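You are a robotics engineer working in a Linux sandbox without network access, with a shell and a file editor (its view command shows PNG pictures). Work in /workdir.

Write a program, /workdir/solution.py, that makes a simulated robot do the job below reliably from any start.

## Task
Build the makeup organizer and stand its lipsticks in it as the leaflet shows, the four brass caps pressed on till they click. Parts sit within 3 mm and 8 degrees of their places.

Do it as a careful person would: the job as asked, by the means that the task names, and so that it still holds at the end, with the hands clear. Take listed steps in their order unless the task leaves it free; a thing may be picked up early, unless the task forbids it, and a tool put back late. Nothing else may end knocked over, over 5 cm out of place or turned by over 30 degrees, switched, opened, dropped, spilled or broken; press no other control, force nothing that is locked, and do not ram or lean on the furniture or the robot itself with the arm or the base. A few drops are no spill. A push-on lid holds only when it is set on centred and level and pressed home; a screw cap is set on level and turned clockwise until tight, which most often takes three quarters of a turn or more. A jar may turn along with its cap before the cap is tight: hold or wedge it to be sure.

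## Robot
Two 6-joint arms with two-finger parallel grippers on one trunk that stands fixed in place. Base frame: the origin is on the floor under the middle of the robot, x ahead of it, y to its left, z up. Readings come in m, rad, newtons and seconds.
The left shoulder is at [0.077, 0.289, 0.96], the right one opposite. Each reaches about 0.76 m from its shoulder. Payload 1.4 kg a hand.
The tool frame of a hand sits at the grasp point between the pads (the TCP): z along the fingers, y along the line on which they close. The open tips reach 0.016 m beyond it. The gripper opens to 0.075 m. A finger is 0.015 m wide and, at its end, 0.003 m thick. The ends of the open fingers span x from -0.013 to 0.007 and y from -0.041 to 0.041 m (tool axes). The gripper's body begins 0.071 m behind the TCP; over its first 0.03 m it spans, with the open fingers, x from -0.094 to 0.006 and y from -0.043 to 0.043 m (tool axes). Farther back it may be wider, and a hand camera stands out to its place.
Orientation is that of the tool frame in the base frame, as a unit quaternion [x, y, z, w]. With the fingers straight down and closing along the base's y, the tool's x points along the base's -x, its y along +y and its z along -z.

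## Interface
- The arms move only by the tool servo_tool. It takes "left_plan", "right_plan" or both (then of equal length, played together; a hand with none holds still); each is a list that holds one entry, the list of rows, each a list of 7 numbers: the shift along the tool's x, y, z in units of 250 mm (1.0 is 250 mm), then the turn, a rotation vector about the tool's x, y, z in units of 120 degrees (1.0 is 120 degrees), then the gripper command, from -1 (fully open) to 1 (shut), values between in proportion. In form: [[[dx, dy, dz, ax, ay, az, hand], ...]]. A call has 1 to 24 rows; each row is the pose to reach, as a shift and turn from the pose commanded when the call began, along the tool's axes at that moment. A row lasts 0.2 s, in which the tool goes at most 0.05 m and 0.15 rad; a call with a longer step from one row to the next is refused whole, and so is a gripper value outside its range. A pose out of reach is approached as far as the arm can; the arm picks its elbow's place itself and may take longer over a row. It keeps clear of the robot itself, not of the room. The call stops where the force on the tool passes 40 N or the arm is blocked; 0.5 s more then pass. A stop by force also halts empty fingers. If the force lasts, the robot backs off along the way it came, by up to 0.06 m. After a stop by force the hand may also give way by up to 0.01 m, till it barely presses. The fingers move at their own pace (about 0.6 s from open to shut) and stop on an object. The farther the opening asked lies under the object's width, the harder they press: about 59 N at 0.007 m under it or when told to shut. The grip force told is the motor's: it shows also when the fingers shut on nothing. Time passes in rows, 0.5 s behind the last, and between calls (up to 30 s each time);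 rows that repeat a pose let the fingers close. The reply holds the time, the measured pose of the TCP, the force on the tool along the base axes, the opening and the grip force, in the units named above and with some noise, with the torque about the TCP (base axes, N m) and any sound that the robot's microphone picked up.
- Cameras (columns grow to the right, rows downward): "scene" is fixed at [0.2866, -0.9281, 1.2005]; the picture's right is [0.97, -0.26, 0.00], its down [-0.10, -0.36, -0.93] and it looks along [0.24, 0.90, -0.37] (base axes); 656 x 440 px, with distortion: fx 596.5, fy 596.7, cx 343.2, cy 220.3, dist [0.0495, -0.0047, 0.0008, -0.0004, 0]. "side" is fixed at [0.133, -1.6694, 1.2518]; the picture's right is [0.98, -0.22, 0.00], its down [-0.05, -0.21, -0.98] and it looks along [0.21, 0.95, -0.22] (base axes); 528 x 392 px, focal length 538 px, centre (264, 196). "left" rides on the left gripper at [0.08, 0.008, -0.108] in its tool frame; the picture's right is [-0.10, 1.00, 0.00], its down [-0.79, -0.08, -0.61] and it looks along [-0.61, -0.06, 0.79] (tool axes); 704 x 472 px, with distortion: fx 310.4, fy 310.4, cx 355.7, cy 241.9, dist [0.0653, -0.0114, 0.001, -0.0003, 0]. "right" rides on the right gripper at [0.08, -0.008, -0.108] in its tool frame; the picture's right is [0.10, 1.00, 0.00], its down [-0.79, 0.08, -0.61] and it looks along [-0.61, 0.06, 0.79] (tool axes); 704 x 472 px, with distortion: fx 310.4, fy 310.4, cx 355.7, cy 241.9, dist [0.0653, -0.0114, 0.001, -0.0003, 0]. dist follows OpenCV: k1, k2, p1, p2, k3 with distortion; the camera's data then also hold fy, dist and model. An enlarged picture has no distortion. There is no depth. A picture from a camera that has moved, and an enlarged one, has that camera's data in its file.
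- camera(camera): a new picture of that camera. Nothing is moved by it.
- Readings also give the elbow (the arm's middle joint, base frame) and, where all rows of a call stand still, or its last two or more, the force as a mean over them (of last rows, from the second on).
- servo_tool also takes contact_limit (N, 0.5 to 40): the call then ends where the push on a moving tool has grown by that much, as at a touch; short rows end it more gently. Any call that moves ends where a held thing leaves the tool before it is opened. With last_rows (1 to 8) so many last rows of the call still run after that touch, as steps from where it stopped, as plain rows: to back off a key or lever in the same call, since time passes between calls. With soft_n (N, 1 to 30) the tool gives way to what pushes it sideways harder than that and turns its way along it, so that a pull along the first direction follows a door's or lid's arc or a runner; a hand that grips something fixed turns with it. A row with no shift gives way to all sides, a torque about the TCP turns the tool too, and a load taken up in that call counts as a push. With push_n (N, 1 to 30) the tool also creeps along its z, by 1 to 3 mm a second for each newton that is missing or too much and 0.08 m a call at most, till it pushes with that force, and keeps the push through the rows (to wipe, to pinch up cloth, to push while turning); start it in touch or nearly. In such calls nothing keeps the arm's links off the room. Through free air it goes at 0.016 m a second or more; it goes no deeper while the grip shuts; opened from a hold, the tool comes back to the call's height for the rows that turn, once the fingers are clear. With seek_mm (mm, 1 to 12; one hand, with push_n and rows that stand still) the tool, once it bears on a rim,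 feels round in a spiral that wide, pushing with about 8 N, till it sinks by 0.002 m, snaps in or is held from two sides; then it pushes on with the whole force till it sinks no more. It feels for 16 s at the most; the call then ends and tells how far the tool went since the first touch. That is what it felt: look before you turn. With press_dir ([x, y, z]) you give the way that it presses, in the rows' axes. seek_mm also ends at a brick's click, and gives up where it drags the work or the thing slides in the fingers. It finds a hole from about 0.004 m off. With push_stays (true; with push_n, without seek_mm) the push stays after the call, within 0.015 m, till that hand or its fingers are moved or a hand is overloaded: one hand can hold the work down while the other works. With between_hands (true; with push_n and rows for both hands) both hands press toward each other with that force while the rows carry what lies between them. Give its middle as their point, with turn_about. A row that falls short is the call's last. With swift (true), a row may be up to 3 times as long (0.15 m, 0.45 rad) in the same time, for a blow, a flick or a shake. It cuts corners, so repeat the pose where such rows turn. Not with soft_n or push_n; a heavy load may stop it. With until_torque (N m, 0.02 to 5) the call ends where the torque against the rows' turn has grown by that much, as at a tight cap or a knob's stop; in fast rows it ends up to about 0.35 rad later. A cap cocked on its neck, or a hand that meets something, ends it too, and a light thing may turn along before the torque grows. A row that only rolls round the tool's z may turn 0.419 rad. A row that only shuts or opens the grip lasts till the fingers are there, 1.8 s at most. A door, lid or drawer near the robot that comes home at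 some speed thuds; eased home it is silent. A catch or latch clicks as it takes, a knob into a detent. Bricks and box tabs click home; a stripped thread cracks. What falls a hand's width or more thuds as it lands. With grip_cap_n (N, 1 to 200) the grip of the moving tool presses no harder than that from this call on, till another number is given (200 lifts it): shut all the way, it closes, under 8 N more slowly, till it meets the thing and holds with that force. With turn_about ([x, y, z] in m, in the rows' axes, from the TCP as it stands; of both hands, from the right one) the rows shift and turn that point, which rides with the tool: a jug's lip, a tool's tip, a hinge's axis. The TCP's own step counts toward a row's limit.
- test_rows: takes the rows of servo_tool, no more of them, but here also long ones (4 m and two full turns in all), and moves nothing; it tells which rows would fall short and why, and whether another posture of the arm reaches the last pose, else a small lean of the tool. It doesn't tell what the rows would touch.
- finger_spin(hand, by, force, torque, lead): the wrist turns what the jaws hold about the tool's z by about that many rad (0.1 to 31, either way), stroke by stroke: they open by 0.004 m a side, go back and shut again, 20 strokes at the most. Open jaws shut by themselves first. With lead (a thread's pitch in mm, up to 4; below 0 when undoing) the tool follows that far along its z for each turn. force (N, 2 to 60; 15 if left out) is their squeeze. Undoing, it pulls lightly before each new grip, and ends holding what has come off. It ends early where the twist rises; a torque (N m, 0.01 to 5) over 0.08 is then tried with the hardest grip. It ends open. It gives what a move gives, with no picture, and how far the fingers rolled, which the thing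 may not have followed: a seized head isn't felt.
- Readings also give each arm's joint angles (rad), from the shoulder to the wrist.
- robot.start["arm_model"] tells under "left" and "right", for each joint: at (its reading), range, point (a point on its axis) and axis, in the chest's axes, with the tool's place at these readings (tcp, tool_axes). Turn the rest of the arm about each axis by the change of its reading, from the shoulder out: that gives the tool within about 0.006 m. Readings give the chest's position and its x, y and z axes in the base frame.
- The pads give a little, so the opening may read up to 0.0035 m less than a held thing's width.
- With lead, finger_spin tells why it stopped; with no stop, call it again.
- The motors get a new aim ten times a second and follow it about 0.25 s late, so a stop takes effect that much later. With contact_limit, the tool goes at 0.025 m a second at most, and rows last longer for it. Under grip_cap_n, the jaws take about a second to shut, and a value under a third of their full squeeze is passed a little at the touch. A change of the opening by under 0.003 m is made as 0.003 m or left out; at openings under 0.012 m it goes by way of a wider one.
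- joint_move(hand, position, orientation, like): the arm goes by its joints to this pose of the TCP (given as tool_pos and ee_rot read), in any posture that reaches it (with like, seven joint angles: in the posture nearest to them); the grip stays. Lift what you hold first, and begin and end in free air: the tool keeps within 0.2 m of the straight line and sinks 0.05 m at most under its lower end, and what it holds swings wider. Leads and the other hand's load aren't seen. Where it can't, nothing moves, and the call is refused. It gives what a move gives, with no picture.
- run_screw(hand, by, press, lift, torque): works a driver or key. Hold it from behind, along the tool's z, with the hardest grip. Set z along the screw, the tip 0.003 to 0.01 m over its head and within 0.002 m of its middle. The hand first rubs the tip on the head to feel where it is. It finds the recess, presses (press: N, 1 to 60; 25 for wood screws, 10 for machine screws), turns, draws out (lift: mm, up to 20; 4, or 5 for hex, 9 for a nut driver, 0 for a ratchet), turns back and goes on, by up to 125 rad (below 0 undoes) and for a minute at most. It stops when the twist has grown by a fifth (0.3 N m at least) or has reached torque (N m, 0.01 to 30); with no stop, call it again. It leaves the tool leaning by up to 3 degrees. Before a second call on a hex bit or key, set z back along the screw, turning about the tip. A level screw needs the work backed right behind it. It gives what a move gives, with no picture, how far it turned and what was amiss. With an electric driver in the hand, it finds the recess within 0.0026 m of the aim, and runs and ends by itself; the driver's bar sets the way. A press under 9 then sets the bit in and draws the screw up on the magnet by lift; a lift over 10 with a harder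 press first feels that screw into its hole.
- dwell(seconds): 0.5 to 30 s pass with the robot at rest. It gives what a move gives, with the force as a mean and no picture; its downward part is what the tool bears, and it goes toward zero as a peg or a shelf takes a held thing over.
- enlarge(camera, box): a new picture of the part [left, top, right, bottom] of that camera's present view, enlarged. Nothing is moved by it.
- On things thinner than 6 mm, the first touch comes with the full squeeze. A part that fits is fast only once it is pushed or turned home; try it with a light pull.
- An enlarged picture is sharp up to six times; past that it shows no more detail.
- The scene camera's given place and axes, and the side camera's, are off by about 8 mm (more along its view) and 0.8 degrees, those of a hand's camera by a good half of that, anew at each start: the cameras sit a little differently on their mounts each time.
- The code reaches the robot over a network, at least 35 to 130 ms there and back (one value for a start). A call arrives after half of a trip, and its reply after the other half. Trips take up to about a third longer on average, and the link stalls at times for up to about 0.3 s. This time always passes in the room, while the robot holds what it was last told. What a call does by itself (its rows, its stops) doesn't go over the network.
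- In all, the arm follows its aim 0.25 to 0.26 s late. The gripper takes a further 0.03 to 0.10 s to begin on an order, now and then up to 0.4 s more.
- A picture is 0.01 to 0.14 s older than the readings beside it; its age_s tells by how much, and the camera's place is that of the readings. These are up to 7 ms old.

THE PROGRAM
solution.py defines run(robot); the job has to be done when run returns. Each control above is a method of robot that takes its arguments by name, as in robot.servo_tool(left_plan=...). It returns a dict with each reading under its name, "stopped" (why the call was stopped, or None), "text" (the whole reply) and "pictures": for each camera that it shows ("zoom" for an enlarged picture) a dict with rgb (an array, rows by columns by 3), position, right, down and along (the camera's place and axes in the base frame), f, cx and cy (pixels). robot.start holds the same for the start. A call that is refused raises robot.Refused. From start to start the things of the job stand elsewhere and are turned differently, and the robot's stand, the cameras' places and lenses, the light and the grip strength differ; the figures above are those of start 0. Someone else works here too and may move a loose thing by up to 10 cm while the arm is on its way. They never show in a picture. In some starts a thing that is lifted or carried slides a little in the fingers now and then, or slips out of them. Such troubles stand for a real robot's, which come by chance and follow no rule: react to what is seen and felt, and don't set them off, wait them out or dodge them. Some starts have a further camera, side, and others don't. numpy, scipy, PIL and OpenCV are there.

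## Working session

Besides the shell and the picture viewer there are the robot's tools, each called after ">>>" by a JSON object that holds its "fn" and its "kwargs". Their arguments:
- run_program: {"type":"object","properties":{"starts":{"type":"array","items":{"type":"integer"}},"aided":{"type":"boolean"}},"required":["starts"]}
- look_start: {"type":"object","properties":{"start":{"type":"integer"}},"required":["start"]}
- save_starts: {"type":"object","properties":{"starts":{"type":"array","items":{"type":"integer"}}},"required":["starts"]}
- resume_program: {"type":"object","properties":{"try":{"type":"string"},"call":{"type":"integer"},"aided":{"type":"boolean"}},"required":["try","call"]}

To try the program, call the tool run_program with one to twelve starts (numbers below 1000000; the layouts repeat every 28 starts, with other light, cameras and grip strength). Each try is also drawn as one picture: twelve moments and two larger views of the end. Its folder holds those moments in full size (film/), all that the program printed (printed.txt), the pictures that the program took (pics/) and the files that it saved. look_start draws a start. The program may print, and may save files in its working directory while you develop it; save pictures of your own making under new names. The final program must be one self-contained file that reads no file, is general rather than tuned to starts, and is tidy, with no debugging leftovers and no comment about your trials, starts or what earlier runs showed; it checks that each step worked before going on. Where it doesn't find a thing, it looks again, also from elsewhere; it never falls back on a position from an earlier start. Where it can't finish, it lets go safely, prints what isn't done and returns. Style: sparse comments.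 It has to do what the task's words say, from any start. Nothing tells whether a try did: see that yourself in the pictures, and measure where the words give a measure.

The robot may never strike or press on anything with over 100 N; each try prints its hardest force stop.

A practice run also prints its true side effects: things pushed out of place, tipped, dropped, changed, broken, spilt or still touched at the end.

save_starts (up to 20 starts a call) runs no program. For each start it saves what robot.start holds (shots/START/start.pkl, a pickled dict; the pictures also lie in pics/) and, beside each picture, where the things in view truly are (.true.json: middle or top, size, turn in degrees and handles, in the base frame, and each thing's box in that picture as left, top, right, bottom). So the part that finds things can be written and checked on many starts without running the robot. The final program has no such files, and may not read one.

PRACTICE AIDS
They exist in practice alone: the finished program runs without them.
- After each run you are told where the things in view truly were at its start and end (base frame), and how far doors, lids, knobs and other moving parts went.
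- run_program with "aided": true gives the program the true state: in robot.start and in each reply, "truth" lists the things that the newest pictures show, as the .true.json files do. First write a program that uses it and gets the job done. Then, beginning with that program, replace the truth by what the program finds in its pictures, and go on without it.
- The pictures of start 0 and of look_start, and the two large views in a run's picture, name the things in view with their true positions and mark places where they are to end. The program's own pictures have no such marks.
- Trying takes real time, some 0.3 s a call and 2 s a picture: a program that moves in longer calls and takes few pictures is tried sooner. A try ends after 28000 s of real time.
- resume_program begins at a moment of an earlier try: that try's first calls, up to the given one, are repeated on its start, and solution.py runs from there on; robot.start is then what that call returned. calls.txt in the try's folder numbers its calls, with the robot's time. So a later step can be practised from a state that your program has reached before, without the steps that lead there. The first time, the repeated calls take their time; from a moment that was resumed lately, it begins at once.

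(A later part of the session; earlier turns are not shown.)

```bash
cd /workdir; cat dev/src/e_scene.py
```

```text
# ---------------------------------------------------------------- the table and what is on it

ON_TABLE = np.array([1, 1, 0, 0, 0, 1])
IN_SLOT = (.4, 1, .2, .3, 1, .4)
LEANING = turn(EX * -30 * DEG)
HALF_TURNS = {BASE: spin(np.pi), DECK: spin(np.pi), DRAWER: mm(0, 15.2, 0) @ spin(np.pi),
              **{shape: pose(2 * shape.centre) @ turn(EY * np.pi) for shape in LYING}}
KNOB = np.array([[0, -58, 23], [4, -58, 23], [-4, -58, 23], [0, -58, 27], [0, -58, 19]]) * MM
CELL = 5 * MM
GRID = np.stack(np.meshgrid(np.arange(.1, 1.05, CELL), np.arange(-1, 1, CELL), TABLE), -1)[:, :, 0]


def cells(P):
    return np.rint((P[..., :2] - GRID[0, 0, :2]) / CELL).clip(0, np.array(GRID.shape[1::-1]) - 1).astype(np.int32)


class Scene:
    def __init__(self, robot):
        self.robot, self.belief, self.arms, self.bodies = robot, Belief(), [], []
        self.arms = [Arm(self, name) for name in ('left', 'right')]
        self.fixed = [Camera(self.belief, None, picture_pose(picture), [10, 10, 18, .9, .9, .9], name, picture)
                      for name, picture in robot.start['pictures'].items() if name in ('scene', 'side')]
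        self.belief.anchor([arm.links[0] for arm in self.arms] + self.fixed, ON_TABLE)
        self.base, self.deck = self.add('base', BASE), self.add('deck', DECK)
        self.drawers = [self.add('drawer', DRAWER) for _ in range(2)]
        self.leaflet = self.add('leaflet', LEAFLET)
        self.racks = [self.add('wall rack', WALL_RACK), self.add('mirror rack', MIRROR_RACK)]
        self.walls = [self.add('wall', WALL, self.racks[0], x) for x in (0, 45, 90)]
        self.shorts = [self.add('short divider', SHORT, self.racks[0], x) for x in (130, 170)]
        self.long, self.mirror = self.add('long divider', LONG, self.racks[1], 0), self.add('mirror', MIRROR, self.racks[1], 40)
        self.cup = self.add('cup', CUP)
        self.lipsticks = [self.add(shape.colour + ' lipstick', shape) for shape in LIPSTICKS]
        self.caps = [self.add('cap', CAP) for _ in range(4)]
        self.bare, self.swept = np.zeros((2, *GRID.shape[:2]), np.uint8)
        self.glimpses, self.seen, self.sounds = [], [], ''

    def add(self, name, shape, rack=None, x=0):
        body = Body(self.belief, name, shape)
        if rack:
            across = spin(-90 * DEG * (shape.high[0] > shape.high[1]))
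            body.put(rack, mm(x, 0, 5) @ across, IN_SLOT, inv(across) @ mm(0, 0, 5))
            body.play = (1, 3, .3, .5, 5, 1), inv(across)
        self.bodies.append(body)
        return body

    def family(self, body):
        return [body] + [b for child in self.bodies if child.parent is body for b in self.family(child)]

    def call(self, name, **arguments):
        reply = getattr(self.robot, name)(**arguments)
        self.sounds += str(reply.get('heard', ''))
        if 'left_tool_pos' in reply:
            for arm in self.arms:
                arm.read(reply)
        return reply

    def shoot(self, camera, points=None):
        """A picture; enlarged about the points, if any."""
        if points is None:
            picture = self.call('camera', camera=camera.name)['pictures'][camera.name]
        else:
            plain = camera.plain
            u, size = plain.project(apply(inv(camera.pose()), points)), np.array([plain.w, plain.h])
            half = size / 2 * np.clip(((np.ptp(u, axis=0) + 30) / size).max(), .3 if camera.parent else .18, 1)
            middle = ((u.max(0) + u.min(0)) / 2).clip(half, size - half)
            box = np.r_[middle - half, middle + half].round().astype(int).tolist()
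            picture = self.call('enlarge', camera=camera.name, box=box)['pictures']['zoom']
        for arm in self.arms:
            if arm.camera is camera:
                arm.note(arm.ideal_ik(picture_pose(picture) @ inv(arm.mount))[0])
        view = View(picture, camera)
        if len(camera.samples) < 4 and points is None:
            grid = np.stack(np.meshgrid(np.linspace(.36, .74, 30), np.linspace(-.5, .6, 60), TABLE), -1).reshape(-1, 3)
            grid = grid[~hidden(camera.pose()[:3, 3], grid, *self.blockers())]
            rgb = view.at(view.image * view.valid[..., None], view.project(apply(inv(camera.pose()), grid)))
            camera.samples.append(rgb[rgb.min(1) > 10])
            rgb = np.vstack(camera.samples)
            if len(rgb) > 30:
                blue = rgb[:, 2] / rgb[:, 0]
                camera.table_colour = np.median(rgb[blue > .93 * np.percentile(blue, 75)], axis=0)
        return view

    def blockers(self):
        others = [(b, b.shape, b.pose(), .7 * MM) for b in self.bodies if b.known] + [(None, PEDESTAL, I4, 5 * MM)]
        for arm in self.arms:
            others += [(arm.fingers, shape, T, MM) for shape, T in hand(arm.tool.pose(), arm.gap)]
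        return others, np.vstack([arm.balls(arm.q) for arm in self.arms])

    def open_pixels(self, view):
        """Mask of the pixels that nothing known accounts for."""
        others, balls = self.blockers()
        eye = view.camera.pose()[:3, 3]
        arms = [(BALL, pose(b)) for b in balls if np.linalg.norm(b - eye) > .2]
        return view.valid > view.cover([(shape, T) for _, shape, T, _ in others] + arms, 4)

    def guesses(self, view, body, free, rest):
        """Poses on the table at which the body and what it carries would fill a patch of their colours."""
        family, back = self.family(body), inv(view.camera.pose())
        places = [rest @ inv(body.pose()) @ b.pose() for b in family]
        inner = [apply(T, b.shape.inner[:12 + 48 // len(family)]) for b, T in zip(family, places)]
        hull = np.vstack([apply(T, b.shape.bulk) for b, T in zip(family, places)])
        hull = hull[ConvexHull(hull).vertices]
        hull, centre, size = hull[thin(len(hull), 24)], np.vstack(inner).mean(0), np.linalg.norm(np.vstack(inner).std(0))
        likes = [view.like(b.shape.colour) * free for b in family]
        fills = [(like - .8 * view.like('table') - .3) * free for like in likes]
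        around = np.max(likes, axis=0) / min(len(family), 2) + (1 - view.like('table')) * free * (.8 if body.shape is CAP else .1)
        turns = rest is not I4 or len(body.shape.boxes) > 0
        count, Z = 6000 // len(family) if turns else 600, np.zeros((0, 3))
        for like, points in zip(likes, inner):
            u = np.argwhere(cv2.blur(like, (3, 3)) > .6)[:, ::-1]
            if len(u):
                yaw = RANDOM.uniform(-np.pi, np.pi, count) * turns
                point = points[RANDOM.integers(len(points), size=count)]
                P = view.ground(u[RANDOM.integers(len(u), size=count)], TABLE + point[:, 2:])
                Z = np.r_[Z, np.c_[(P - np.einsum('nij,nj->ni', spin(yaw)[:, :3, :3], point - centre))[:, :2], yaw]]
        rose = spin(np.arange(16) * 22.5 * DEG)[:, :2, 0]

        def placed(Z):
            return pose(np.c_[Z[:, :2], np.full(len(Z), TABLE)]) @ spin(Z[:, 2]) @ pose(-centre * [1, 1, 0])

        def best(Z, margin, most):
            Z = Z[(Z[:, 0] > .2) & (Z[:, 0] < .9) & (abs(Z[:, 1]) < .85)]
            T, kept = back @ placed(Z), []
            rim = view.project(apply(T, hull))
            rim = np.take_along_axis(rim, (rim @ rose.T).argmax(1)[..., None], 1)
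            rim = np.concatenate([rim + margin * rose, (rim + np.roll(rim, 1, 1)) / 2 + margin * unit(rose + np.roll(rose, 1, 0))], 1)
            values = np.hstack([view.at(fill, view.project(apply(T, points))) for fill, points in zip(fills, inner)])
            score = values.mean(1) / np.maximum((values != 0).mean(1), .6) / .7 - view.at(around, rim).mean(1)
            while len(kept) < most and score.max(initial=0) > .05:
                z = Z[score.argmax()]
                kept.append([*z, score.max()])
                score[(np.linalg.norm(Z[:, :2] - z[:2], axis=1) < size) & (abs(wrap(Z[:, 2] - z[2])) < 40 * DEG)] = -9
            return np.reshape(kept, (-1, 4))

        Z = best(Z, 5, 10)
        for share in (.2, .1, .04):
            noise = RANDOM.normal(size=(120, 1, 3)) * share * [size, size, turns] * (np.arange(120) > 0)[:, None, None]
            Z = best((Z[:, :3] + noise).reshape(-1, 3), 3, 8)
        return [(z[3], T @ rest) for z, T in zip(Z, placed(Z)) if z[3] > max(.3, .7 * Z[0, 3])]

    def locate(self, view, body, rest, least, swing=np.pi):
        """Puts the body where on the table it matches best, with at least that evidence and turned by no more than swing."""
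        family, old = self.family(body), body.pose()
        before, saved, results = (body.parent, body.known), self.belief.save(), []
        for b in family:
            b.known = False
        guesses = self.guesses(view, body, self.open_pixels(view), rest)
        for b in family:
            b.known = True
        for score, T in [guess for guess in guesses if abs(heading(inv(old) @ guess[1])) <= swing][:4]:
            self.belief.restore(saved)
            body.put(None, T, [100, 100, .2, .1, .1, 60 * (rest is not I4 or len(body.shape.boxes) > 0)], inv(rest))
            fit = Fit(view, family, self.blockers)
            found = fit.run(.58, 8) and fit.evidence > least
            log('   guess', body.name, round(score, 2), T[:2, 3], round(heading(T) / DEG), found, round(fit.quality, 2), fit.count, round(fit.evidence), round(least))
            if found:
                results.append((fit.evidence * score, self.belief.save()))
        self.belief.restore(max(results, key=lambda r: r[0])[1] if results else saved)
        if not results:
            body.parent = before[0]
            for b in family:
                b.known = before[1]
        return bool(results)

    def find(self, view, body, rest=I4):
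        """Looks for a body anywhere on the table, standing or in the given pose of rest."""
        found = self.locate(view, body, rest, min(body.shape.radius * (700 if len(body.shape.boxes) else 400 if rest is I4 else 300) + 2, 45))
        if found:
            body.sense, body.credit, body.play = 99 * (body.shape in LYING and rest is I4), 1, (LOOSE, inv(rest))
            self.check_sense(view, body)
        return found

    def challenge(self, view, body):
        """Moves the base or a rack to where it matches far better, if anywhere: their like slots can mislead a fit."""
        fit = Fit(view, self.family(body), self.blockers)
        fit.run(np.inf)
        return self.locate(view, body, I4, max(1.5 * fit.evidence, fit.evidence + 45, 45), 70 * DEG)

    def knob_evidence(self, view, drawer):
        X, eye, (others, balls) = apply(drawer.pose(), KNOB), view.camera.pose()[:3, 3], self.blockers()
        X = X[~hidden(eye, X, [o for o in others if o[0] is not drawer] + [(drawer, DRAWER_BLOCK, drawer.pose(), MM)], balls)]
        chart = (view.like('gold') - .5 * view.like('pink') - .5 * view.like('table')) * view.valid
        return 8 * view.at(chart, view.project(apply(inv(view.camera.pose()), X))).sum()

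    def check_sense(self, view, body):
        """Weighs a loose body's pose against the one turned half round, which looks much the same."""
        if body.shape not in HALF_TURNS or body.parent or body.sense > 60:
            return
        saved, evidence = self.belief.save(), []
        for T in (I4, HALF_TURNS[body.shape]):
            body.shift(T)
            if body.shape is DRAWER:
                evidence.append(self.knob_evidence(view, body) * (1 if view.camera.parent else .3))
            else:
                body.blur(ON_TABLE, body.play[1])
                fit = Fit(view, [body], self.blockers)
                fit.run()
                evidence.append(fit.evidence)
            self.belief.restore(saved)
        body.sense += evidence[0] - evidence[1]
        log('   sense', body.name, np.round(evidence), round(body.sense))
        if body.sense < 0:
            body.shift(HALF_TURNS[body.shape])
            body.blur(ON_TABLE, body.play[1])
            body.sense *= -1

    def refit(self, view, body, quality):
        """Fits a body that may have moved; True if it then matches clearly better."""
        saved, results = self.belief.save(), []
        for _ in range(3):
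            body.blur(*body.play)
            fit = Fit(view, [b for b in self.family(body) if b.known], self.blockers)
            if fit.run(max(.42, quality + .08)):
                results.append((fit.evidence, self.belief.save()))
            self.belief.restore(saved)
            if fit.quality > .62:
                break
        if results:
            self.belief.restore(max(results, key=lambda r: r[0])[1])
        return bool(results)

    def gone(self, view, body):
        """Whether something else shows where the body should be."""
        X = apply(body.pose(), body.shape.inner[:60])
        others, balls = self.blockers()
        X = X[~hidden(view.camera.pose()[:3, 3], X, [o for o in others if o[0] not in self.family(body)], balls)]
        u = view.project(apply(inv(view.camera.pose()), X))
        if body.shape not in LYING:
            return view.at(view.like('table') * view.valid, u).sum() > 14
        charts = [view.like(colour) for colour in ('table', 'wood', 'white')]
        charts += [view.like(shape.colour) - view.like(body.shape.colour) for shape in LIPSTICKS]
        return view.at(np.max(charts, 0) * view.valid, u).sum() > 22

    def look(self, camera, points=None):
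        """Takes a picture and fits what is known to it. Gives the view and the bodies that were confirmed."""
        view = self.shoot(camera, points)
        self.seen = self.digest(view)
        return view, self.seen

    def digest(self, view, first=True):
        camera = view.camera
        for arm in self.arms:
            if arm.camera is camera and arm.aligned < 2 and arm.gap > .074:
                arm.aligned += bool(Fit(view, [arm.fingers], lambda: ([], np.zeros((0, 3)))).run(.6))
                log('  fingers', arm.aligned, twist(inv(arm.mount) @ camera.local) / np.repeat([MM, DEG], 3))
        C = np.array([apply(inv(camera.pose()) @ b.pose(), b.shape.centre) for b in self.bodies])
        shown = [b for b, c, u in zip(self.bodies, C, view.project(C)) if b.known and c[2] > 0 and b is not self.leaflet
                 and (abs(u - [view.w / 2, view.h / 2]) < np.array([view.w, view.h]) / 2 + b.shape.radius / c[2] * view.f).all()]
        saved, fit = self.belief.save(), Fit(view, shown, self.blockers)
        if not shown or not fit.run(0):
            return []
        log('  look', camera.name, ' '.join('%s %.2f/%d' % (b.name[:8], q, n) for b, q, n in zip(shown, fit.qualities, fit.amounts) if n))
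        quality, amount = dict(zip(shown, fit.qualities)), dict(zip(shown, fit.amounts))
        for body in shown:
            family = [b for b in self.family(body) if b in shown]
            quality[body] = max(quality[body], sum(quality[b] * amount[b] for b in family) / (sum(amount[b] for b in family) + 1e-9))
        seen = [b for b in shown if quality[b] > .5 and amount[b] > 6]
        missed = [b for b in shown if quality[b] <= .5 and amount[b] > 10]
        if missed:
            self.belief.restore(saved)
            if seen and not Fit(view, seen, self.blockers).run():
                seen = []
        for body in missed:
            # A small loose thing of which little shows is easily drawn onto its neighbour.
            small = body.parent is None and body.shape in (CAP, *LIPSTICKS)
            large = body.parent is None and body in (self.base, *self.racks) and body.known and amount[body] > 100
            may_refit = camera.parent and body.known and body.play and amount[body] > 16 + 14 * small
            if may_refit and self.refit(view, body, max(quality[body], .5 * small)):
                seen.append(body)
                log('   refit', body.name)
            elif large and first and self.challenge(view, body):
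                log('   relocated', body.name, twist(inv(saved[0][body.index]) @ body.local) / np.repeat([MM, DEG], 3))
                return self.digest(view, False)
            elif not camera.parent:
                continue
            elif self.gone(view, body):
                body.credit -= body.parent is None
                log('   missed', body.name, body.credit)
                if body.credit <= 0 and body.parent is None:
                    for b in self.family(body):
                        b.known = False
            elif quality[body] > .36 and amount[body] > 40 and Fit(view, [body], self.blockers).run(.36):
                seen.append(body)
                log('   faint', body.name)
        for body in seen:
            body.credit = min(body.credit + 1, 2)
            self.check_sense(view, body)
        for a, b in itertools.permutations([b for b in self.caps + self.lipsticks if b.known], 2):
            apart = length((a.pose() - b.pose())[:3, 3]) > a.shape.high[0] + b.shape.high[0] - 3 * MM
            if not apart and b.parent is None and (a.known or a.shape is not CAP):
                b.known = False
        return [b for b in seen if b.known]

    def scan(self, camera, points=None):
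        """Looks, and searches the picture for whatever is missing."""
        view = self.look(camera, points)[0]
        for body in self.bodies:
            for rest in body.rests:
                if not body.known and body.parent is None and body is not self.leaflet:
                    self.find(view, body, rest)
        if not self.leaflet.known:
            self.glimpses.append((view, inv(camera.pose()), self.open_pixels(view) * (view.like('paper') - view.like('table') - .15)))
        if camera.parent:
            bare = view.at(view.like('table') * view.valid, view.project(apply(inv(camera.pose()), GRID))) > .6
            self.bare, self.swept = self.bare | bare, self.swept | bare
        view.maps = {}
        return view

    def find_leaflet(self):
        """The pose at which the leaflet covers its print, and no more, in all pictures so far."""
        x, z = (a.ravel() for a in np.meshgrid(np.linspace(-.22, .22, 12), np.linspace(-.02, .3, 9)))
        points, inside = apply(LEANING, np.c_[x, 0 * x, z]), (abs(x) < .2) & (z > 0)
        points[:, 2] = points[:, 2].clip(0)
        Z = RANDOM.uniform([.55, -.35, -130 * DEG], [.92, .5, -50 * DEG], (3000, 3))
        for size in (.03, .015, .006, 0):
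            T = pose(np.c_[Z[:, :2], np.full(len(Z), TABLE + .005)]) @ spin(Z[:, 2])
            score = sum(view.at(chart, view.project(apply(back @ T, points))) @ (2. * inside - 1)
                        for view, back, chart in self.glimpses)
            best = np.argsort(-score)[:12]
            Z = np.vstack([Z[best], (Z[best] + RANDOM.normal(size=(50, 12, 3)) * size * [1, 1, 4]).reshape(-1, 3)])
        log('leaflet', Z[0], score.max())
        # The outline then settles on the edges between the sheet and whatever is not white.
        Z, points = Z[:1], apply(LEANING, np.c_[x, 0 * x, z].clip([-.2, 0, 0], [.2, 0, .3])[~inside])
        outward = apply(LEANING, np.c_[np.sign(x) * (abs(x) > .2), 0 * x, -1. * (z < 0)][~inside])
        for size in (.03, .02, .01, .005, .003):
            Z = np.vstack([Z, (Z + RANDOM.normal(size=(600 // len(Z), len(Z), 3)) * size * [.5, 1, 3]).reshape(-1, 3)])
            T = pose(np.c_[Z[:, :2], np.full(len(Z), TABLE + .005)]) @ spin(Z[:, 2])
            score = sum(np.sign(d) * view.at(view.image[..., 0] * (chart != 0), view.project(apply(back @ T, points - outward * d))).sum(1)
                        for view, back, chart in self.glimpses for d in (-.012, -.005, .005, .012))
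            Z = Z[np.argsort(-score)[:10]]
        self.leaflet.put(None, T[score.argmax()] @ LEANING, 0)
        self.leaflet.known, self.glimpses = True, []
        log('leaflet', Z[0], score.max())

    def table_mask(self):
        count, labels, sizes, _ = cv2.connectedComponentsWithStats(cv2.morphologyEx(self.bare, cv2.MORPH_OPEN, np.ones((5, 5))))
        mask = np.zeros_like(self.bare)
        if count > 1:
            inside = np.argwhere(labels == 1 + sizes[1:, cv2.CC_STAT_AREA].argmax())[:, ::-1]
            cv2.fillConvexPoly(mask, cv2.convexHull(inside.astype(np.int32)), 1)
        return cv2.erode(mask, np.ones((7, 7))) > 0
```

```bash
cd /workdir; sed -n 296,396p dev/src/g_work.py; sed -n 660,680p dev/src/g_work.py; ls -dt tries/* runs/* 2>/dev/null | head -20; ls
```

```text
        self.base.blur(ON_TABLE * .7)
        for other in self.done:
            other.blur(STIRRED.get(other.shape, 0))
        arm.rise(grips.rise[move.row])

    def carry_out(self, move):
        """Makes the move, or the first of those that clear its way."""
        if move.in_way:
            return self.set_aside(move.in_way, move.body, move.ground())
        self.take(move)
        self.reserved.pop(move.body, None)
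        self.put_down(move)

    def put_down(self, move):
        arm, body, seat = move.arm, move.body, move.seat
        self.go(arm, seat.poses()[0] @ inv(body.local))
        body.blur(body.play[0] / 15, body.play[1])
        self.follow(arm, body)
        if seat.parent:
            self.keep_in_sight(arm, seat.parent)
        self.sounds = ''
        self.tries[body] += 1
        self.insert(arm, body, seat)
        if body.shape is CAP and seat.parent:
            self.press(arm, body, seat)
        self.let_go(move)
        if body not in self.clicked and body not in self.look(arm.camera)[1]:
            self.look_for(body)
        log('placed', body.name, self.offset(body, seat) / np.repeat([MM, DEG], 3))
        for part in self.done - set(self.drawers) | {body}:
            self.check(part)
        if body.parent is self.seats[body].parent and body not in self.done and body.shape is not DRAWER:
            body.shift(pose(EZ * max(-self.offset(body, seat)[2], 0)))
            body.blur(2)
            self.inspect([body], body.shape.centre, ASLANT)

    def set_aside(self, things, owner, ground):
        """Moves one of the things off the patches of ground that the owner needs."""
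        self.reserved[owner], moves = ground, []
        self.waiting.append(owner)
        for body in things:
            try:
                moves.append(self.plan(body, True))
            except Trouble:
                continue
            if not moves[-1].in_way:
                break
        if not moves:
            raise Trouble(f'no room for the {things[0].name}')
        self.carry_out(moves[-1])

    def push_in(self, drawer):
        """Pushes a drawer home by its knob, with the fingers shut; False if no arm can."""
        seat = self.seats[drawer]
        out = self.offset(drawer, seat)[2] / MM
        way = Seat(self.base, seat.T @ mm(0, 0, -1.2), way=[(0, -out - 13, 40), (0, -out - 13, 0), (0, 0, 0)])
        options = [(arm, *self.assess(arm, drawer, way, KNOB_PUSH)) for arm in self.arms]
        arm, cost, in_way = min(options, key=lambda option: option[1].min())
        if not np.isfinite(cost.min()):
            return False
        row = cost.argmin()
        G = KNOB_PUSH.T[row, 0]
        log('push', arm.name, 'tilt %.0f' % (np.arccos(-G[2, 2]) / DEG), 'cost %.1f' % cost.min(), in_way[row, 0])
        if in_way[row, 0]:
            self.set_aside(in_way[row, 0], drawer, [apply(T @ G, PALM.hull) for T in way.poses()])
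            return True
        self.move = Move(arm, drawer, row, G, G, 0)
        self.approach(arm, self.base, way.T @ way.way[2] @ G, 0, .04)
        for depth, force in ((-5, .5), (3, min(2 + .7 * self.tries[drawer, 'push'], 3.5))):
            arm.line(way.pose() @ mm(0, depth, 0) @ G, pace=.1, push=way.pose()[:3, 1] * force, point=PAD, free=False, strict=False)
            log('   pushed', twist(inv(way.pose()) @ arm.tool.pose() @ inv(G)) / np.repeat([MM, DEG], 3))
        self.tries[drawer, 'push'] += 1
        left = np.clip(-(inv(way.pose()) @ arm.tool.pose() @ inv(G))[1, 3], 0, out * MM)
        drawer.put(self.base, way.T @ pose(-EY * left), np.multiply(DRAWER_PLAY, [1, .4, 1, 1, 1, 1]))
        drawer.play = DRAWER_PLAY, I4
        self.base.blur(ON_TABLE * 2)
        arm.line(way.pose() @ pose(-EY * (left + .015)) @ G, way.pose() @ pose([0, -left - .02, .045]) @ G, pace=.25, strict=False)
        self.inspect([drawer], KNOB[0], FRONT)
        if drawer not in self.done:
            raise Trouble('the drawer is not shut')
        return True

    def inspect(self, parts, spot, side, looks=1):
        """Looks at a spot on each of the seated parts from about that side of the organizer, and judges them anew."""
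        point, sightings = np.mean([apply(b.pose(), spot) for b in parts], 0), Counter()
        for arm, T in itertools.islice(self.viewpoints(parts[0], point, [self.base.pose()[:3, :3] @ side]), looks + 2):
            if self.visit(arm, T):
                view, seen = self.look(arm.camera)
                sightings.update(seen)
                for part in [b for b in parts if not sightings[b] and b.shape is not DRAWER and self.gone(view, b)]:
                    self.look_for(part)
                    sightings[part] = looks
                if all(sightings[b] >= looks for b in parts if b.shape in (DRAWER, SHORT, *LIPSTICKS)):
                    break
        for part in parts:
            if sightings[part]:
                self.check(part)
            log('   inspected', part.name, sightings[part], part in self.done, self.offset(part, self.seats[part]) / np.repeat([MM, DEG], 3), part.spread(part.parent))

    def inspect_drawers(self):
        drawers = [b for b in self.drawers if b in self.done - self.given_up]
    def finish(self):
        """Sets down whatever is still held, clears the hands and tells what isn't done."""
        for arm in self.arms:
            try:
                if arm.held:
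                    self.move.returns = 9
                    self.recover()
                self.retire(arm)
            except Exception as trouble:
                print('Trouble:', trouble)
        left = [b.name for b in self.seats if b not in self.done - self.given_up]
        print('Not done: ' + ', '.join(left) if left else 'The organizer is built.')
        if self.rack_home is not None and self.astray(self.racks[1].pose()) > 1:
            print("Not done: the mirror's rack is not back in its place.")
runs/038_start311
runs/038_start304
runs/038_start300
runs/038_start310
runs/038_start308
runs/038_start302
runs/038_start306
runs/038_start305
runs/038_start307
runs/038_start303
runs/038_start301
runs/038_start309
runs/037_start211
runs/037_start205
runs/037_start213
runs/037_start216
runs/037_start221
runs/037_start215
runs/037_start209
runs/037_start223
dev
pics
runs
shots
solution.py
start0
```

```bash
cd /workdir; grep -n "def \|^class " dev/src/f_plan.py; sed -n '/def holds/,/def assess/p' dev/src/f_plan.py; sed -n '/def plan(/,/def plan_/p' dev/src/f_plan.py | head -120
```

```text
20:def distances(moving, things, cap):
39:class Grips:
45:    def __init__(self, shape, turns, squeeze, weight, pinches):
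46:        def tool(x, y, z, yaw, tilt):
65:def both_ways(x, y, z, yaw, width, cost):
69:def pokes():
80:def nudges():
116:class Seat:
120:    def __init__(self, parent, T, mouth=0, play=(30, 30, .2, .2, .2, 30), short=0, clear=0, axes=I4, way=None):
126:    def pose(self):
129:    def poses(self):
133:class Move:
136:    def __init__(self, arm, body, row, T, G, opening, seat=None, in_way=()):
141:    def holding(self):
145:    def ground(self):
154:class Planner(Scene):
155:    def __init__(self, robot):
173:    def obstacles(self, arm=None, skip=()):
181:    def movable(self, body):
187:    def effort(self, arm, T, exact=False):
196:    def holds(self, body):
213:    def conflicts(self, D, things, near):
220:    def unseen(self, point, eyes, body):
226:    def assess(self, arm, body, seat=None, grips=None):
265:    def free_ground(self, body, patches=(), lanes=()):
274:    def elbow_room(self, maps, shape, T):
283:    def parks(self, body):
305:    def plan(self, body, aside=False):
350:    def mirror_outlook(self):
358:    def in_base(self, body):
362:    def built_before(self, body):
367:    def list_jobs(self, urgent):
394:    def workload(self, B):
403:    def plan_site(self, bother, urgent):
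458:    def ease(self, body):
466:    def takes(self, body, ignored):
473:    def best_holds(self, body, costs):
478:    def barred(self, tools, parts, places):
483:    def prospects(self, wanted, places):
502:    def plan_rack(self, wanted):
551:    def astray(self, T, norm=5):
556:    def poke(self, way, after):
572:    def plan_nudge(self):
592:    def shut_in(self, site):
607:    def viewpoints(self, body, point, sides=(np.zeros(3),)):
622:    def route(self, arm, goal):
628:        def clearance(q):
631:        def raised(T, height, lean=0.):
638:        def options():
    def holds(self, body):
        """Tool poses on the body before and after closing, openings and costs, by grasp and variant.

        The plates in the mirror's rack face the robot, where a wrist can't line up with them. The fingers close askew
        on these, which turns the rack and leans the plate in its slot.
        """
        grips = GRIPS[body.shape]
        if body.parent is not self.racks[1]:
            return grips.T, grips.T, np.outer(grips.opening, np.ones(grips.T.shape[1])), grips.cost[:, None] / 2
        G, (angle, lean) = np.repeat(grips.T, len(SKEWS), 1), np.tile(SKEWS, (grips.T.shape[1], 1)).T
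        upright, pinch = inv(body.pose()) @ level(body.pose()), pose(apply(G, PAD) * EX)
        T = upright @ pinch @ spin(angle) @ inv(pinch) @ turn(np.outer(lean, EX)) @ G
        opening = grips.opening[:, None] + .03 * abs(np.tan(angle)) + 2 * abs(apply(T, PAD)[..., 1])
        swung = level(body.pose() @ T @ inv(G)) @ inv(level(body.pose())) @ body.parent.pose()
        cost = grips.cost[:, None] / 2 + abs(angle) + 2 * abs(lean) + (self.astray(swung) - .9).clip(0)
        return T, G, np.minimum(opening, OPEN), np.where(opening < OPEN + 6 * MM, cost, np.inf)

    def conflicts(self, D, things, near):
        """Cost of each column of distances, and the things that are in the way."""
        hit = D < np.array([[1.2 * MM if t[0] in near else 12 * MM if t[0] in (self.leaflet, None) else 5 * MM] for t in things])
        price = np.array([[2.5 if self.movable(t[0]) else np.inf] for t in things])
        tight = np.array([[t[0] in self.lipsticks + self.walls] for t in things]) * (1 - D / (5 * MM)).clip(0) * 2
        return np.where(hit, price, .5 * (1 - D / ROOM) ** 3 + tight).sum(0), [[t[0] for t, h in zip(things, c) if h] for c in hit.T]

    def unseen(self, point, eyes, body):
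        """From which of the eyes something other than the body hides the point."""
        things = [(b, b.shape, b.pose(), 0) for b in self.bodies if b.known and b is not body]
        things += [(None, *solid, 0) for arm in self.arms if arm.held for solid in hand(arm.tool.pose(), arm.gap)]
        return hidden(point, eyes, things, np.reshape([arm.balls(arm.q) for arm in self.arms if arm.held], (-1, 3)))

    def assess(self, arm, body, seat=None, grips=None):
    def plan(self, body, aside=False):
        """The next move of the body toward its seat, by way of the table if need be; or one that sets it aside."""
        grips, seat = GRIPS[body.shape], self.seats[body]
        take = [self.assess(arm, body) for arm in self.arms]
        put = [self.assess(arm, body, seat) for arm in self.arms]
        if body is self.long and body.parent is self.mirror.parent is self.racks[1]:
            outlook = np.tile(self.mirror_outlook(), 2)
            take = [(cost + outlook, in_way) for cost, in_way in take]
        first, last = (np.array([cost.min(1) for cost, _ in table]) for table in (take, put))
        best = np.inf if aside else (first + last).min()
        if best > 4.5 and body.shape not in PLATES:
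            places, price = self.parks(body)
            hands = hand(np.array([I4, LYING.get(body.shape, I4)])[:, None, None] @ grips.T, grips.opening[:, None])
            lowest = np.min([apply(T, shape.hull)[..., 2].min(-1) for shape, T in hands], 0)
            hold = np.where(lowest > -.3 * MM, grips.cost[:, None] / 2, np.inf)[1 * (places[:, 2, 2] < .5)]
            C = np.stack([(self.effort(arm, places[:, None, None] @ grips.T)[1] + hold).min(2) for arm in self.arms], 1)
            exact, onward = {}, np.minimum(last, 4) if aside else last
            for _ in range(12 * bool(len(places))):
                ahead, left = onward, np.full(len(places), np.inf)
                for _ in range(3):
                    left = np.minimum(left, (C + ahead).min((1, 2)) + price + 2)
                    ahead = (C + left[:, None, None]).min(0)
                totals = (C + first).min((1, 2)) + left
                k = totals.argmin()
                if totals[k] >= best or k in exact:
                    break
                park = Seat(None, places[k], clear=14)
                self.future = self.built_before(body) * self.sited
                exact[k] = park, [self.assess(arm, body, park) for arm in self.arms]
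                self.future = []
                refined = np.array([cost.min(1) for cost, _ in exact[k][1]])
                alike = (abs(places - places[k]).max((1, 2)) < .03) & [m not in exact for m in range(len(places))]
                C[alike], C[k] = np.maximum(C[alike], np.minimum(refined, C[alike] + 1)), refined
            for k in exact:
                if (C[k] + first).min() + left[k] < best:
                    (seat, put), best, last = exact[k], (C[k] + first).min() + left[k], C[k]
        if not np.isfinite(best):
            raise Trouble(f'no way to move the {body.name}')
        a, row = np.unravel_index((first + last).argmin(), first.shape)
        i, j = take[a][0][row].argmin(), put[a][0][row].argmin()
        move = Move(self.arms[a], body, row, *(x[row, i] for x in self.holds(body)[:3]), seat, take[a][1][row, i] + put[a][1][row, j])
        move.G_put = grips.T[row, j]
        log('plan', body.name, self.arms[a].name, 'row', row, 'tilt %.0f' % (np.arccos(-grips.T[row, 0, 2, 2]) / DEG), 'skew %.0f %.0f' % tuple(twist(move.T @ inv(move.G))[[5, 3]] / DEG), 'cost %.1f %.1f %.1f' % (first[a, row], last[a, row], best), 'seat' if seat.parent else 'park %s %.0f' % (seat.T[:2, 3], heading(seat.T) / DEG), [b.name for b in move.in_way])
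        return move

    def mirror_outlook(self):
        """For each skew with which the long divider may be taken, a guess at the cost of then fitting the mirror."""
        mirror, pivot, angles = self.mirror, level(self.long.pose()), np.unique(SKEWS[:, 0])
        T, _, _, cost = self.holds(mirror)
        T = (pivot @ spin(angles) @ inv(pivot) @ mirror.pose())[:, None, None] @ T
        costs = [(self.effort(arm, T)[1] + cost).min(2) + self.assess(arm, mirror, self.seats[mirror])[0].min(1) for arm in self.arms]
        return np.interp(SKEWS[:, 0], angles, np.min(costs, (0, 2)).clip(0, 10))

    def in_base(self, body):
        seat = self.seats[body]
        return seat.T if seat.parent is self.base else self.seats[self.deck].T @ seat.T

    def built_before(self, body):
        """The bulky parts that will stand in their seats when it is the body's turn."""
        parts = [self.deck] * (body is not self.deck) + [self.cup, self.mirror] * (body.shape in LIPSTICKS)
        return [(self.base, b.shape, self.base.pose() @ self.in_base(b)) for b in parts]

    def list_jobs(self, urgent):
        """For each seat and arm: the tool's ways to the seat in the base's frame, what it costs to get the part so,
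        the tool's poses in getting it, and the cost of a way round by a regrasp or another move of the base."""
        built, away = [], self.family(self.base)
        for step in self.steps:
            left, away = [b for b in step if b not in self.done], away + step
            built += [b for b in step if b not in left]
            takes = {b: self.takes(b, away) for b in left if b.known and b not in self.family(self.base)}
            jobs = [(b, GRIPS[b.shape], self.in_base(b) @ self.seats[b].way[[0, -1]]) for b in left]
            jobs += [(b, KNOB_PUSH, self.in_base(b) @ pose([[0, -.07, 0], [0, 0, 0]])) for b in step if b.shape is DRAWER]
            for body, grips, way in jobs:
                T = way[:, None, None] @ grips.T[:, ::1 + grips.T.shape[1] // 12]
                gaps = np.broadcast_to(grips.release[:, None], T.shape[:3]).ravel()
                parts = [(None, BASE, I4)] + [(b, b.shape, self.in_base(b)) for b in built if b is not body and b.shape is not CAP]
                free = distances(hand(T.reshape(-1, 4, 4), gaps), parts, 3 * MM).min(0).reshape(T.shape[:3]).min(0) > 1.5 * MM
                detour = 50 if body in urgent else 20 if body.parent is self.racks[0] else 9 if body.parent else 5 if body is self.deck else 2.5
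                for k, arm in enumerate(self.arms):
                    cost, tools = np.zeros(len(free)), np.zeros((0, 4, 4))
                    if body in takes and grips is not KNOB_PUSH:
                        cost = np.min([takes[b][k].min(1) for b in takes if b.shape is body.shape], 0)
                        tools = self.best_holds(body, takes[body][k:k + 1]) if detour > 5 else tools
                    i, j = np.nonzero(free)
                    pick = np.argsort(cost[i] + RANDOM.uniform(0, 6, len(i)))[:200]
                    pick = np.r_[pick[:40], thin(len(i), 40)]
                    yield arm, T[:, i[pick], j[pick]], cost[i[pick]], grips.cost[i[pick]] / 2, tools, detour
            built += left

    def workload(self, B):
        """For each pose of the base, the cost of bringing the parts to their seats."""
        costs, organizer = [], [(None, BASE, I4), (None, DECK, self.seats[self.deck].T)]
        for arm, T, take, hold, tools, detour in self.jobs:
            take = take + 50 * self.barred(tools, organizer, B)[:, None] if len(tools) else take
            put = self.effort(arm, B[:, None, None] @ T)[1].max(1) * 2 + hold
            costs.append((put + np.minimum(take, detour)).min(1, initial=25 + detour))
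        return np.minimum(costs[::2], costs[1::2]).sum(0) + 50 * (.455 - B[:, 0, 3]).clip(0)

    def plan_site(self, bother, urgent):
```

```bash
cd /workdir; for s in 304 310 311 308; do echo == $s; uniq -c runs/038_start$s/printed.txt | head -50; done; head -c 1500 runs/038_start304/calls.txt; ls runs/038_start304 runs/038_start304/pics | head -20; sed -n 133,195p dev/src/f_plan.py
```

```text
== 304
      2 Trouble: the fingers missed the long divider
      1 Trouble: the long divider is not where it was
      1 Trouble: the fingers missed the long divider
      1 Trouble: the long divider is not where it was
      1 Trouble: the fingers missed the long divider
      2 Trouble: the long divider is not where it was
     16 Trouble: no way to move the long divider
      1 Trouble: the mirror is not where it was
      1 Trouble: the fingers missed the mirror
      1 Trouble: the mirror is not where it was
      1 Trouble: the fingers missed the mirror
      1 Trouble: the mirror is not where it was
      1 Trouble: the fingers missed the mirror
      1 Trouble: the mirror is not where it was
      1 Trouble: the fingers missed the mirror
      1 Trouble: the mirror is not where it was
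      1 Trouble: the fingers missed the mirror
      1 Trouble: the mirror is not where it was
      1 Trouble: the fingers missed the mirror
      1 Trouble: the mirror is not where it was
      4 Trouble: no way to move the mirror
      1 Not done: drawer, drawer, long divider, mirror
== 310
      1 Trouble: the cap is not where it was
      1 Trouble: the right arm was stopped: stopped in row 7 (right hand): the held thing left the tool; the commanded pose is now the measured one
     19 Trouble: no way to move the mirror
      1 Not done: mirror
== 311
      1 Trouble: the base is not where it was
      6 Trouble: the long divider has moved
      5 Trouble: the short divider did not go in
      2 Trouble: the purple lipstick did not go in
      1 Trouble: no way to move the short divider
      1 Trouble: the left arm was stopped: stopped in row 16 (left hand): the held thing left the tool; the commanded pose is now the measured one
      5 Trouble: the short divider did not go in
      1 Trouble: the short divider is not where it was
      2 Trouble: no way to move the short divider
      1 Trouble: the right arm was stopped: stopped in row 6 (right hand): the held thing left the tool; the commanded pose is now the measured one
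     25 Trouble: no way to move the short divider
      1 Trouble: the purple lipstick has moved
      1 Trouble: the purple lipstick did not go in
      1 Trouble: the right arm was stopped: out of reach
      3 Trouble: out of the right arm's reach
     25 Trouble: the right arm was stopped: out of reach
      1 Not done: drawer, drawer, long divider, short divider, short divider, red lipstick, purple lipstick, orange lipstick
      1 Not done: the mirror's rack is not back in its place.
== 308
      1 Trouble: the red lipstick has moved
     22 Trouble: the fingers missed the wall
      1 Not done: wall, wall, wall, deck, cap, cap, cap, cap, drawer, drawer, long divider, short divider, short divider, cup, mirror, red lipstick, purple lipstick, orange lipstick
1 1.0 s joint_move
2 2.8 s servo_tool
3 2.8 s camera
4 10.7 s servo_tool
5 10.8 s camera
6 15.7 s servo_tool
7 15.8 s camera
8 19.2 s servo_tool
9 19.3 s camera
10 23.1 s servo_tool
11 23.8 s joint_move
12 27.2 s servo_tool
13 27.2 s camera
14 32.6 s servo_tool
15 32.6 s camera
16 37.3 s servo_tool
17 37.4 s camera
18 40.6 s servo_tool
19 40.6 s camera
20 45.5 s servo_tool
21 45.5 s camera
22 47.6 s camera
23 53.5 s servo_tool
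24 53.5 s camera
25 56.9 s servo_tool
26 56.9 s camera
27 62.1 s servo_tool
28 65.5 s servo_tool
29 65.5 s camera
30 68.9 s servo_tool
31 68.9 s camera
32 74.2 s servo_tool
33 76.8 s servo_tool
34 76.8 s camera
35 80.0 s servo_tool
36 80.1 s camera
37 83.7 s servo_tool
38 86.2 s servo_tool
39 86.3 s camera
40 89.3 s servo_tool
41 89.3 s camera
42 93.0 s servo_tool
43 97.4 s servo_tool
44 97.4 s camera
45 102.3 s servo_tool
46 102.4 s camera
47 106.9 s servo_tool
48 111.3 s servo_tool
49 111.3 s camera
50 115.4 s servo_tool
51 115.4 s camera
52 119.9 s servo_tool
53 121.8 s servo_tool
54 121.9 s camera
55 125.4 s servo_tool
56 125.5 s camera
57 128.6 s servo_tool
58 130.6 s servo_tool
59 130.6 s camera
60 134.1 s servo_tool
61 134.1 s camera
62 139.9 s servo_tool
63 140.0 s camera
64 147.2 s servo_tool
65 152.5 s servo_tool
66 154.1 s servo_tool
67 154.1 s camera
68 161.9 s servo_tool
69 163.5 s servo_tool
70 167.5 s servo_tool
71 167.5 s camera
72 171.5 s servo_tool
73 171.5 s camera
74 176.8 s servo_tool
75 176.9 s camera
76 183.9 s servo_tool
77 189.2runs/038_start304:
calls.txt
film
film.png
pics
printed.txt
solution.py

runs/038_start304/pics:
000_left.json
000_left.png
000_right.json
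000_right.png
000_scene.json
000_scene.png
000_side.json
000_side.png
003_left.json
003_left.png
006_left.json
class Move:
    """A planned move. T is the tool in the part's frame as the fingers begin to close, G once they hold it."""

    def __init__(self, arm, body, row, T, G, opening, seat=None, in_way=()):
        self.arm, self.body, self.row, self.T, self.G, self.opening = arm, body, row, T, G, opening
        self.seat, self.in_way, self.grips, self.G_put = seat, in_way, GRIPS[body.shape], G
        self.origin, self.returns = None, 0

    def holding(self):
        width = self.grips.width[self.row]
        return max(width - 4.5 * MM, .6 * MM) < self.arm.gap < width + 3 * MM

    def ground(self):
        """The patches of the table over which the hand and the part come low."""
        way = self.seat.poses()
        patches = [np.vstack([apply(T, shape.hull) for shape, T in hand(tool, OPEN)])
                   for tool in (self.body.pose() @ self.T, *way[[0, -1]] @ self.G_put)]
        patches = [P[P[:, 2] < TABLE + .11] for P in patches + [apply(way, self.body.shape.hull).reshape(-1, 3)]]
        return [P for P in patches if len(P)]


class Planner(Scene):
    def __init__(self, robot):
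        super().__init__(robot)
        base, deck = self.base, self.deck
        self.steps = [self.walls, [deck], self.caps, self.drawers, [self.long], self.shorts, [self.cup, self.mirror], self.lipsticks]
        self.seats = dict(zip(sum(self.steps, []), [
            *(Seat(base, mm(x, 0, 8), 6, (.5, .5, 1.5, 1.5, 4, .5), clear=24) for x in GROOVES),
            Seat(base, mm(0, 0, 64), 16, (.5, .5, .4, .3, .3, .3)),
            *(Seat(base, mm(x, y, 72), 8, (.3, .3, .3, .5, .5, 30)) for x, y in RODS),
            *(Seat(base, mm(x, -2.9, 15.2), 124.5, (1, .5, 10, 1, 1.5, .5), 58.5, axes=turn(EX * 90 * DEG),
                   way=[(0, -142.5, 14), (0, -130.5, 0), (0, -58.5, 0)]) for x in (50, -50)),
            Seat(deck, mm(-42, -14, 8), 22, (.3, .3, .3, 1, .3, .3)),
            *(Seat(deck, mm(-42 + x, -14, 8), 34, (.3, .3, .3, .5, 1, 5)) for x in (14.4, -14.4)),
            Seat(deck, mm(58, -12, 8), 9.6, (.5, .5, .3, .5, .5, 30)), Seat(deck, mm(0, 46, 8), 16, (.5, .3, .3, 1.5, .3, .3)),
            *(Seat(deck, mm(-42 + x, -28.4, 8), 34, (4, 4, .2, .15, .15, 30), way=[(0, -28, 56), (0, 0, 46), (0, 0, 0)])
              for x in (-28.9, 0, 28.9))]))
        self.reserved, self.waiting, self.future, self.jobs, self.workloads = {}, [], [], [], np.full(len(SITES) + 1, np.nan)
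        self.rack_home, self.sited, self.failed, self.ignored, self.done = None, False, [], [], set()

    def obstacles(self, arm=None, skip=()):
        things = [(b, b.shape, b.pose()) for b in self.bodies if b.known and b not in (*skip, *self.ignored)]
        for other in self.arms if arm else ():
            if other is not arm:
                things += [(other, shape, T) for shape, T in other.solids(other.q, other.gap)]
        things += [(None, SHOULDER, pose(other.shoulder)) for other in self.arms]
        return things + self.future + [(None, PEDESTAL, I4), ('table', TABLETOP, I4)]

    def movable(self, body):
        """Whether a thing in the way can be set aside."""
        free = body in self.lipsticks + [self.cup] and not self.done.issuperset(self.shorts)
        small = body in self.caps + self.drawers + self.lipsticks + [self.cup]
        return small and (free or body.parent is None) and body not in self.waiting

    def effort(self, arm, T, exact=False):
        """Joint angles for the tool poses, and a cost that grows toward the arm's limits."""
        pieces = np.array_split(T.reshape(-1, 4, 4), T.size // 200000 + 1)
        q, room = (np.concatenate(x) for x in zip(*(arm.solve(piece, 2 * exact) for piece in pieces)))
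        q, room = q.reshape(*T.shape[:-2], 6), room.reshape(T.shape[:-2])
        bulges = apply(arm.nominal[0] @ inv(arm.links[0].local), apply(T, BULGES))
        room = np.minimum(room, 6 * (PEDESTAL.outside(bulges).min(-1) - .055))
        return q, np.where(room > -.048 * (q[..., 2] < STRETCHED), .1 / (room.clip(0) + .04) - 150 * room.clip(None, 0), np.inf)
```

View /workdir/runs/038_start304/film.png

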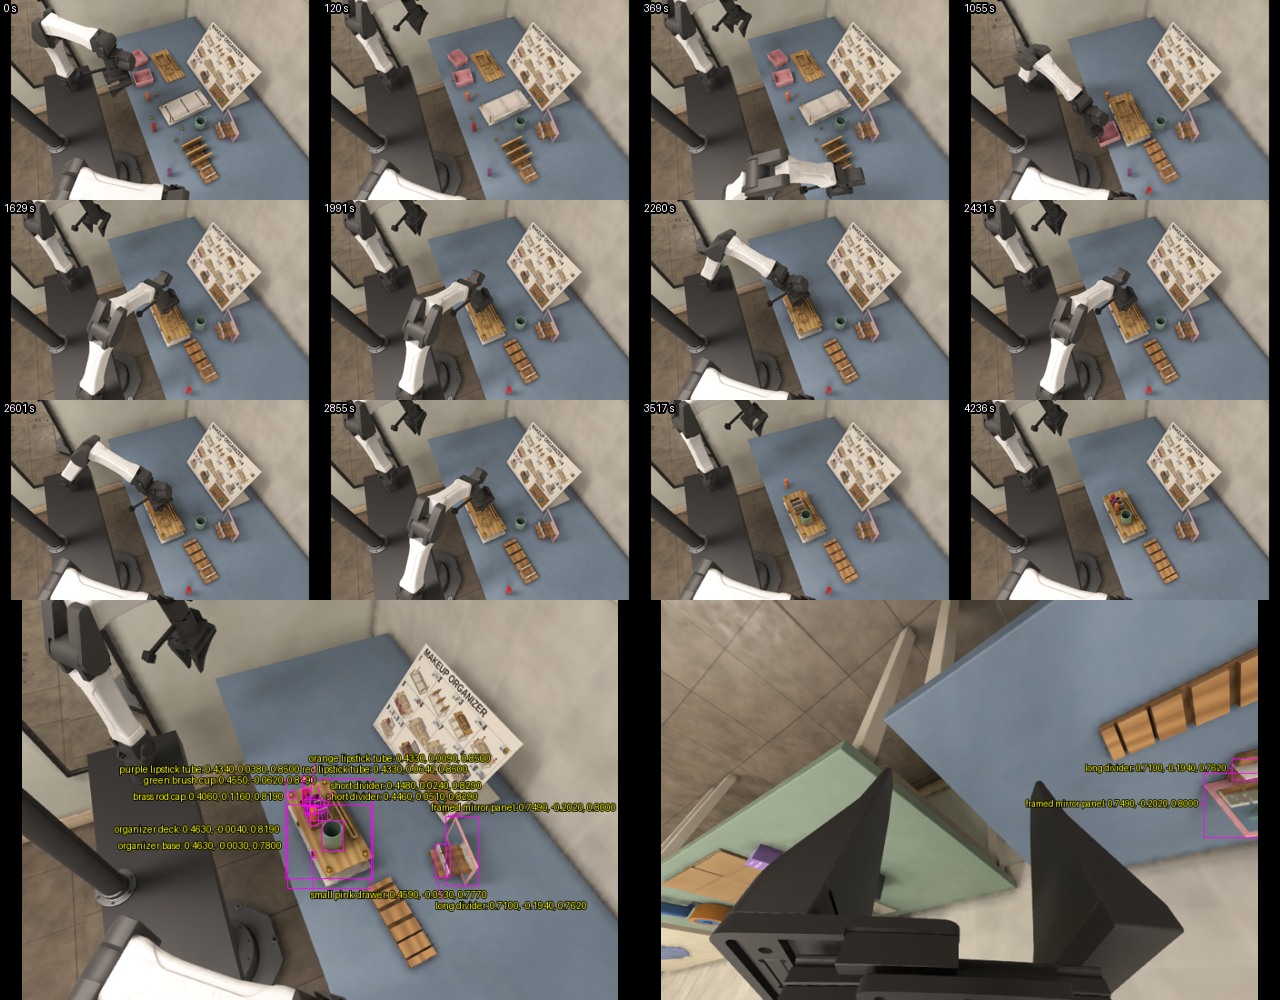

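```bash
cd /workdir; cat > dev/sheet.py <<'E'
import sys,glob,os,cv2,numpy as np
run,a,b,n,out=sys.argv[1],int(sys.argv[2]),int(sys.argv[3]),int(sys.argv[4]),sys.argv[5]
fs=sorted([f for f in glob.glob(run+'/pics/*.png') if a<=int(os.path.basename(f).split('_')[0])<=b],key=lambda f:int(os.path.basename(f).split('_')[0]))
print(len(fs))
fs=[fs[i] for i in np.unique(np.linspace(0,len(fs)-1,n).astype(int))]
ims=[]
for f in fs:
    im=cv2.resize(cv2.imread(f),(320,214));cv2.putText(im,os.path.basename(f)[:-4],(3,14),0,.5,(0,255,255),1);ims.append(im)
while len(ims)%6: ims.append(ims[0]*0)
cv2.imwrite(out,np.vstack([np.hstack(ims[i:i+6]) for i in range(0,len(ims),6)]))
E
ls runs/038_start304/pics/*.png | wc -l; ls runs/038_start304/pics | sort -n | tail -3; awk 'NR%100==0' runs/038_start304/calls.txt | tr '\n' ';'; python dev/sheet.py runs/038_start304 0 9999 36 /tmp/s304.png; python dev/sheet.py runs/038_start308 0 9999 36 /tmp/s308.png; ls runs/038_start308/pics | sort -n | tail -2; ls runs/038_start311/pics | sort -n | tail -2
```

```text
511
1775_right.png
1777_right.json
1777_right.png
100 256.6 s servo_tool;200 511.8 s servo_tool;300 679.2 s servo_tool;400 840.1 s servo_tool;500 990.5 s servo_tool;600 1229.5 s servo_tool;700 1572.1 s servo_tool;800 1884.0 s servo_tool;900 2192.7 s servo_tool;1000 2508.0 s servo_tool;1100 2805.4 s camera;1200 2994.5 s servo_tool;1300 3231.1 s servo_tool;1400 3510.7 s servo_tool;1500 3758.6 s camera;1600 4026.0 s servo_tool;1700 4202.8 s servo_tool;511
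218
800_left.json
800_left.png
3825_scene.json
3825_scene.png
```

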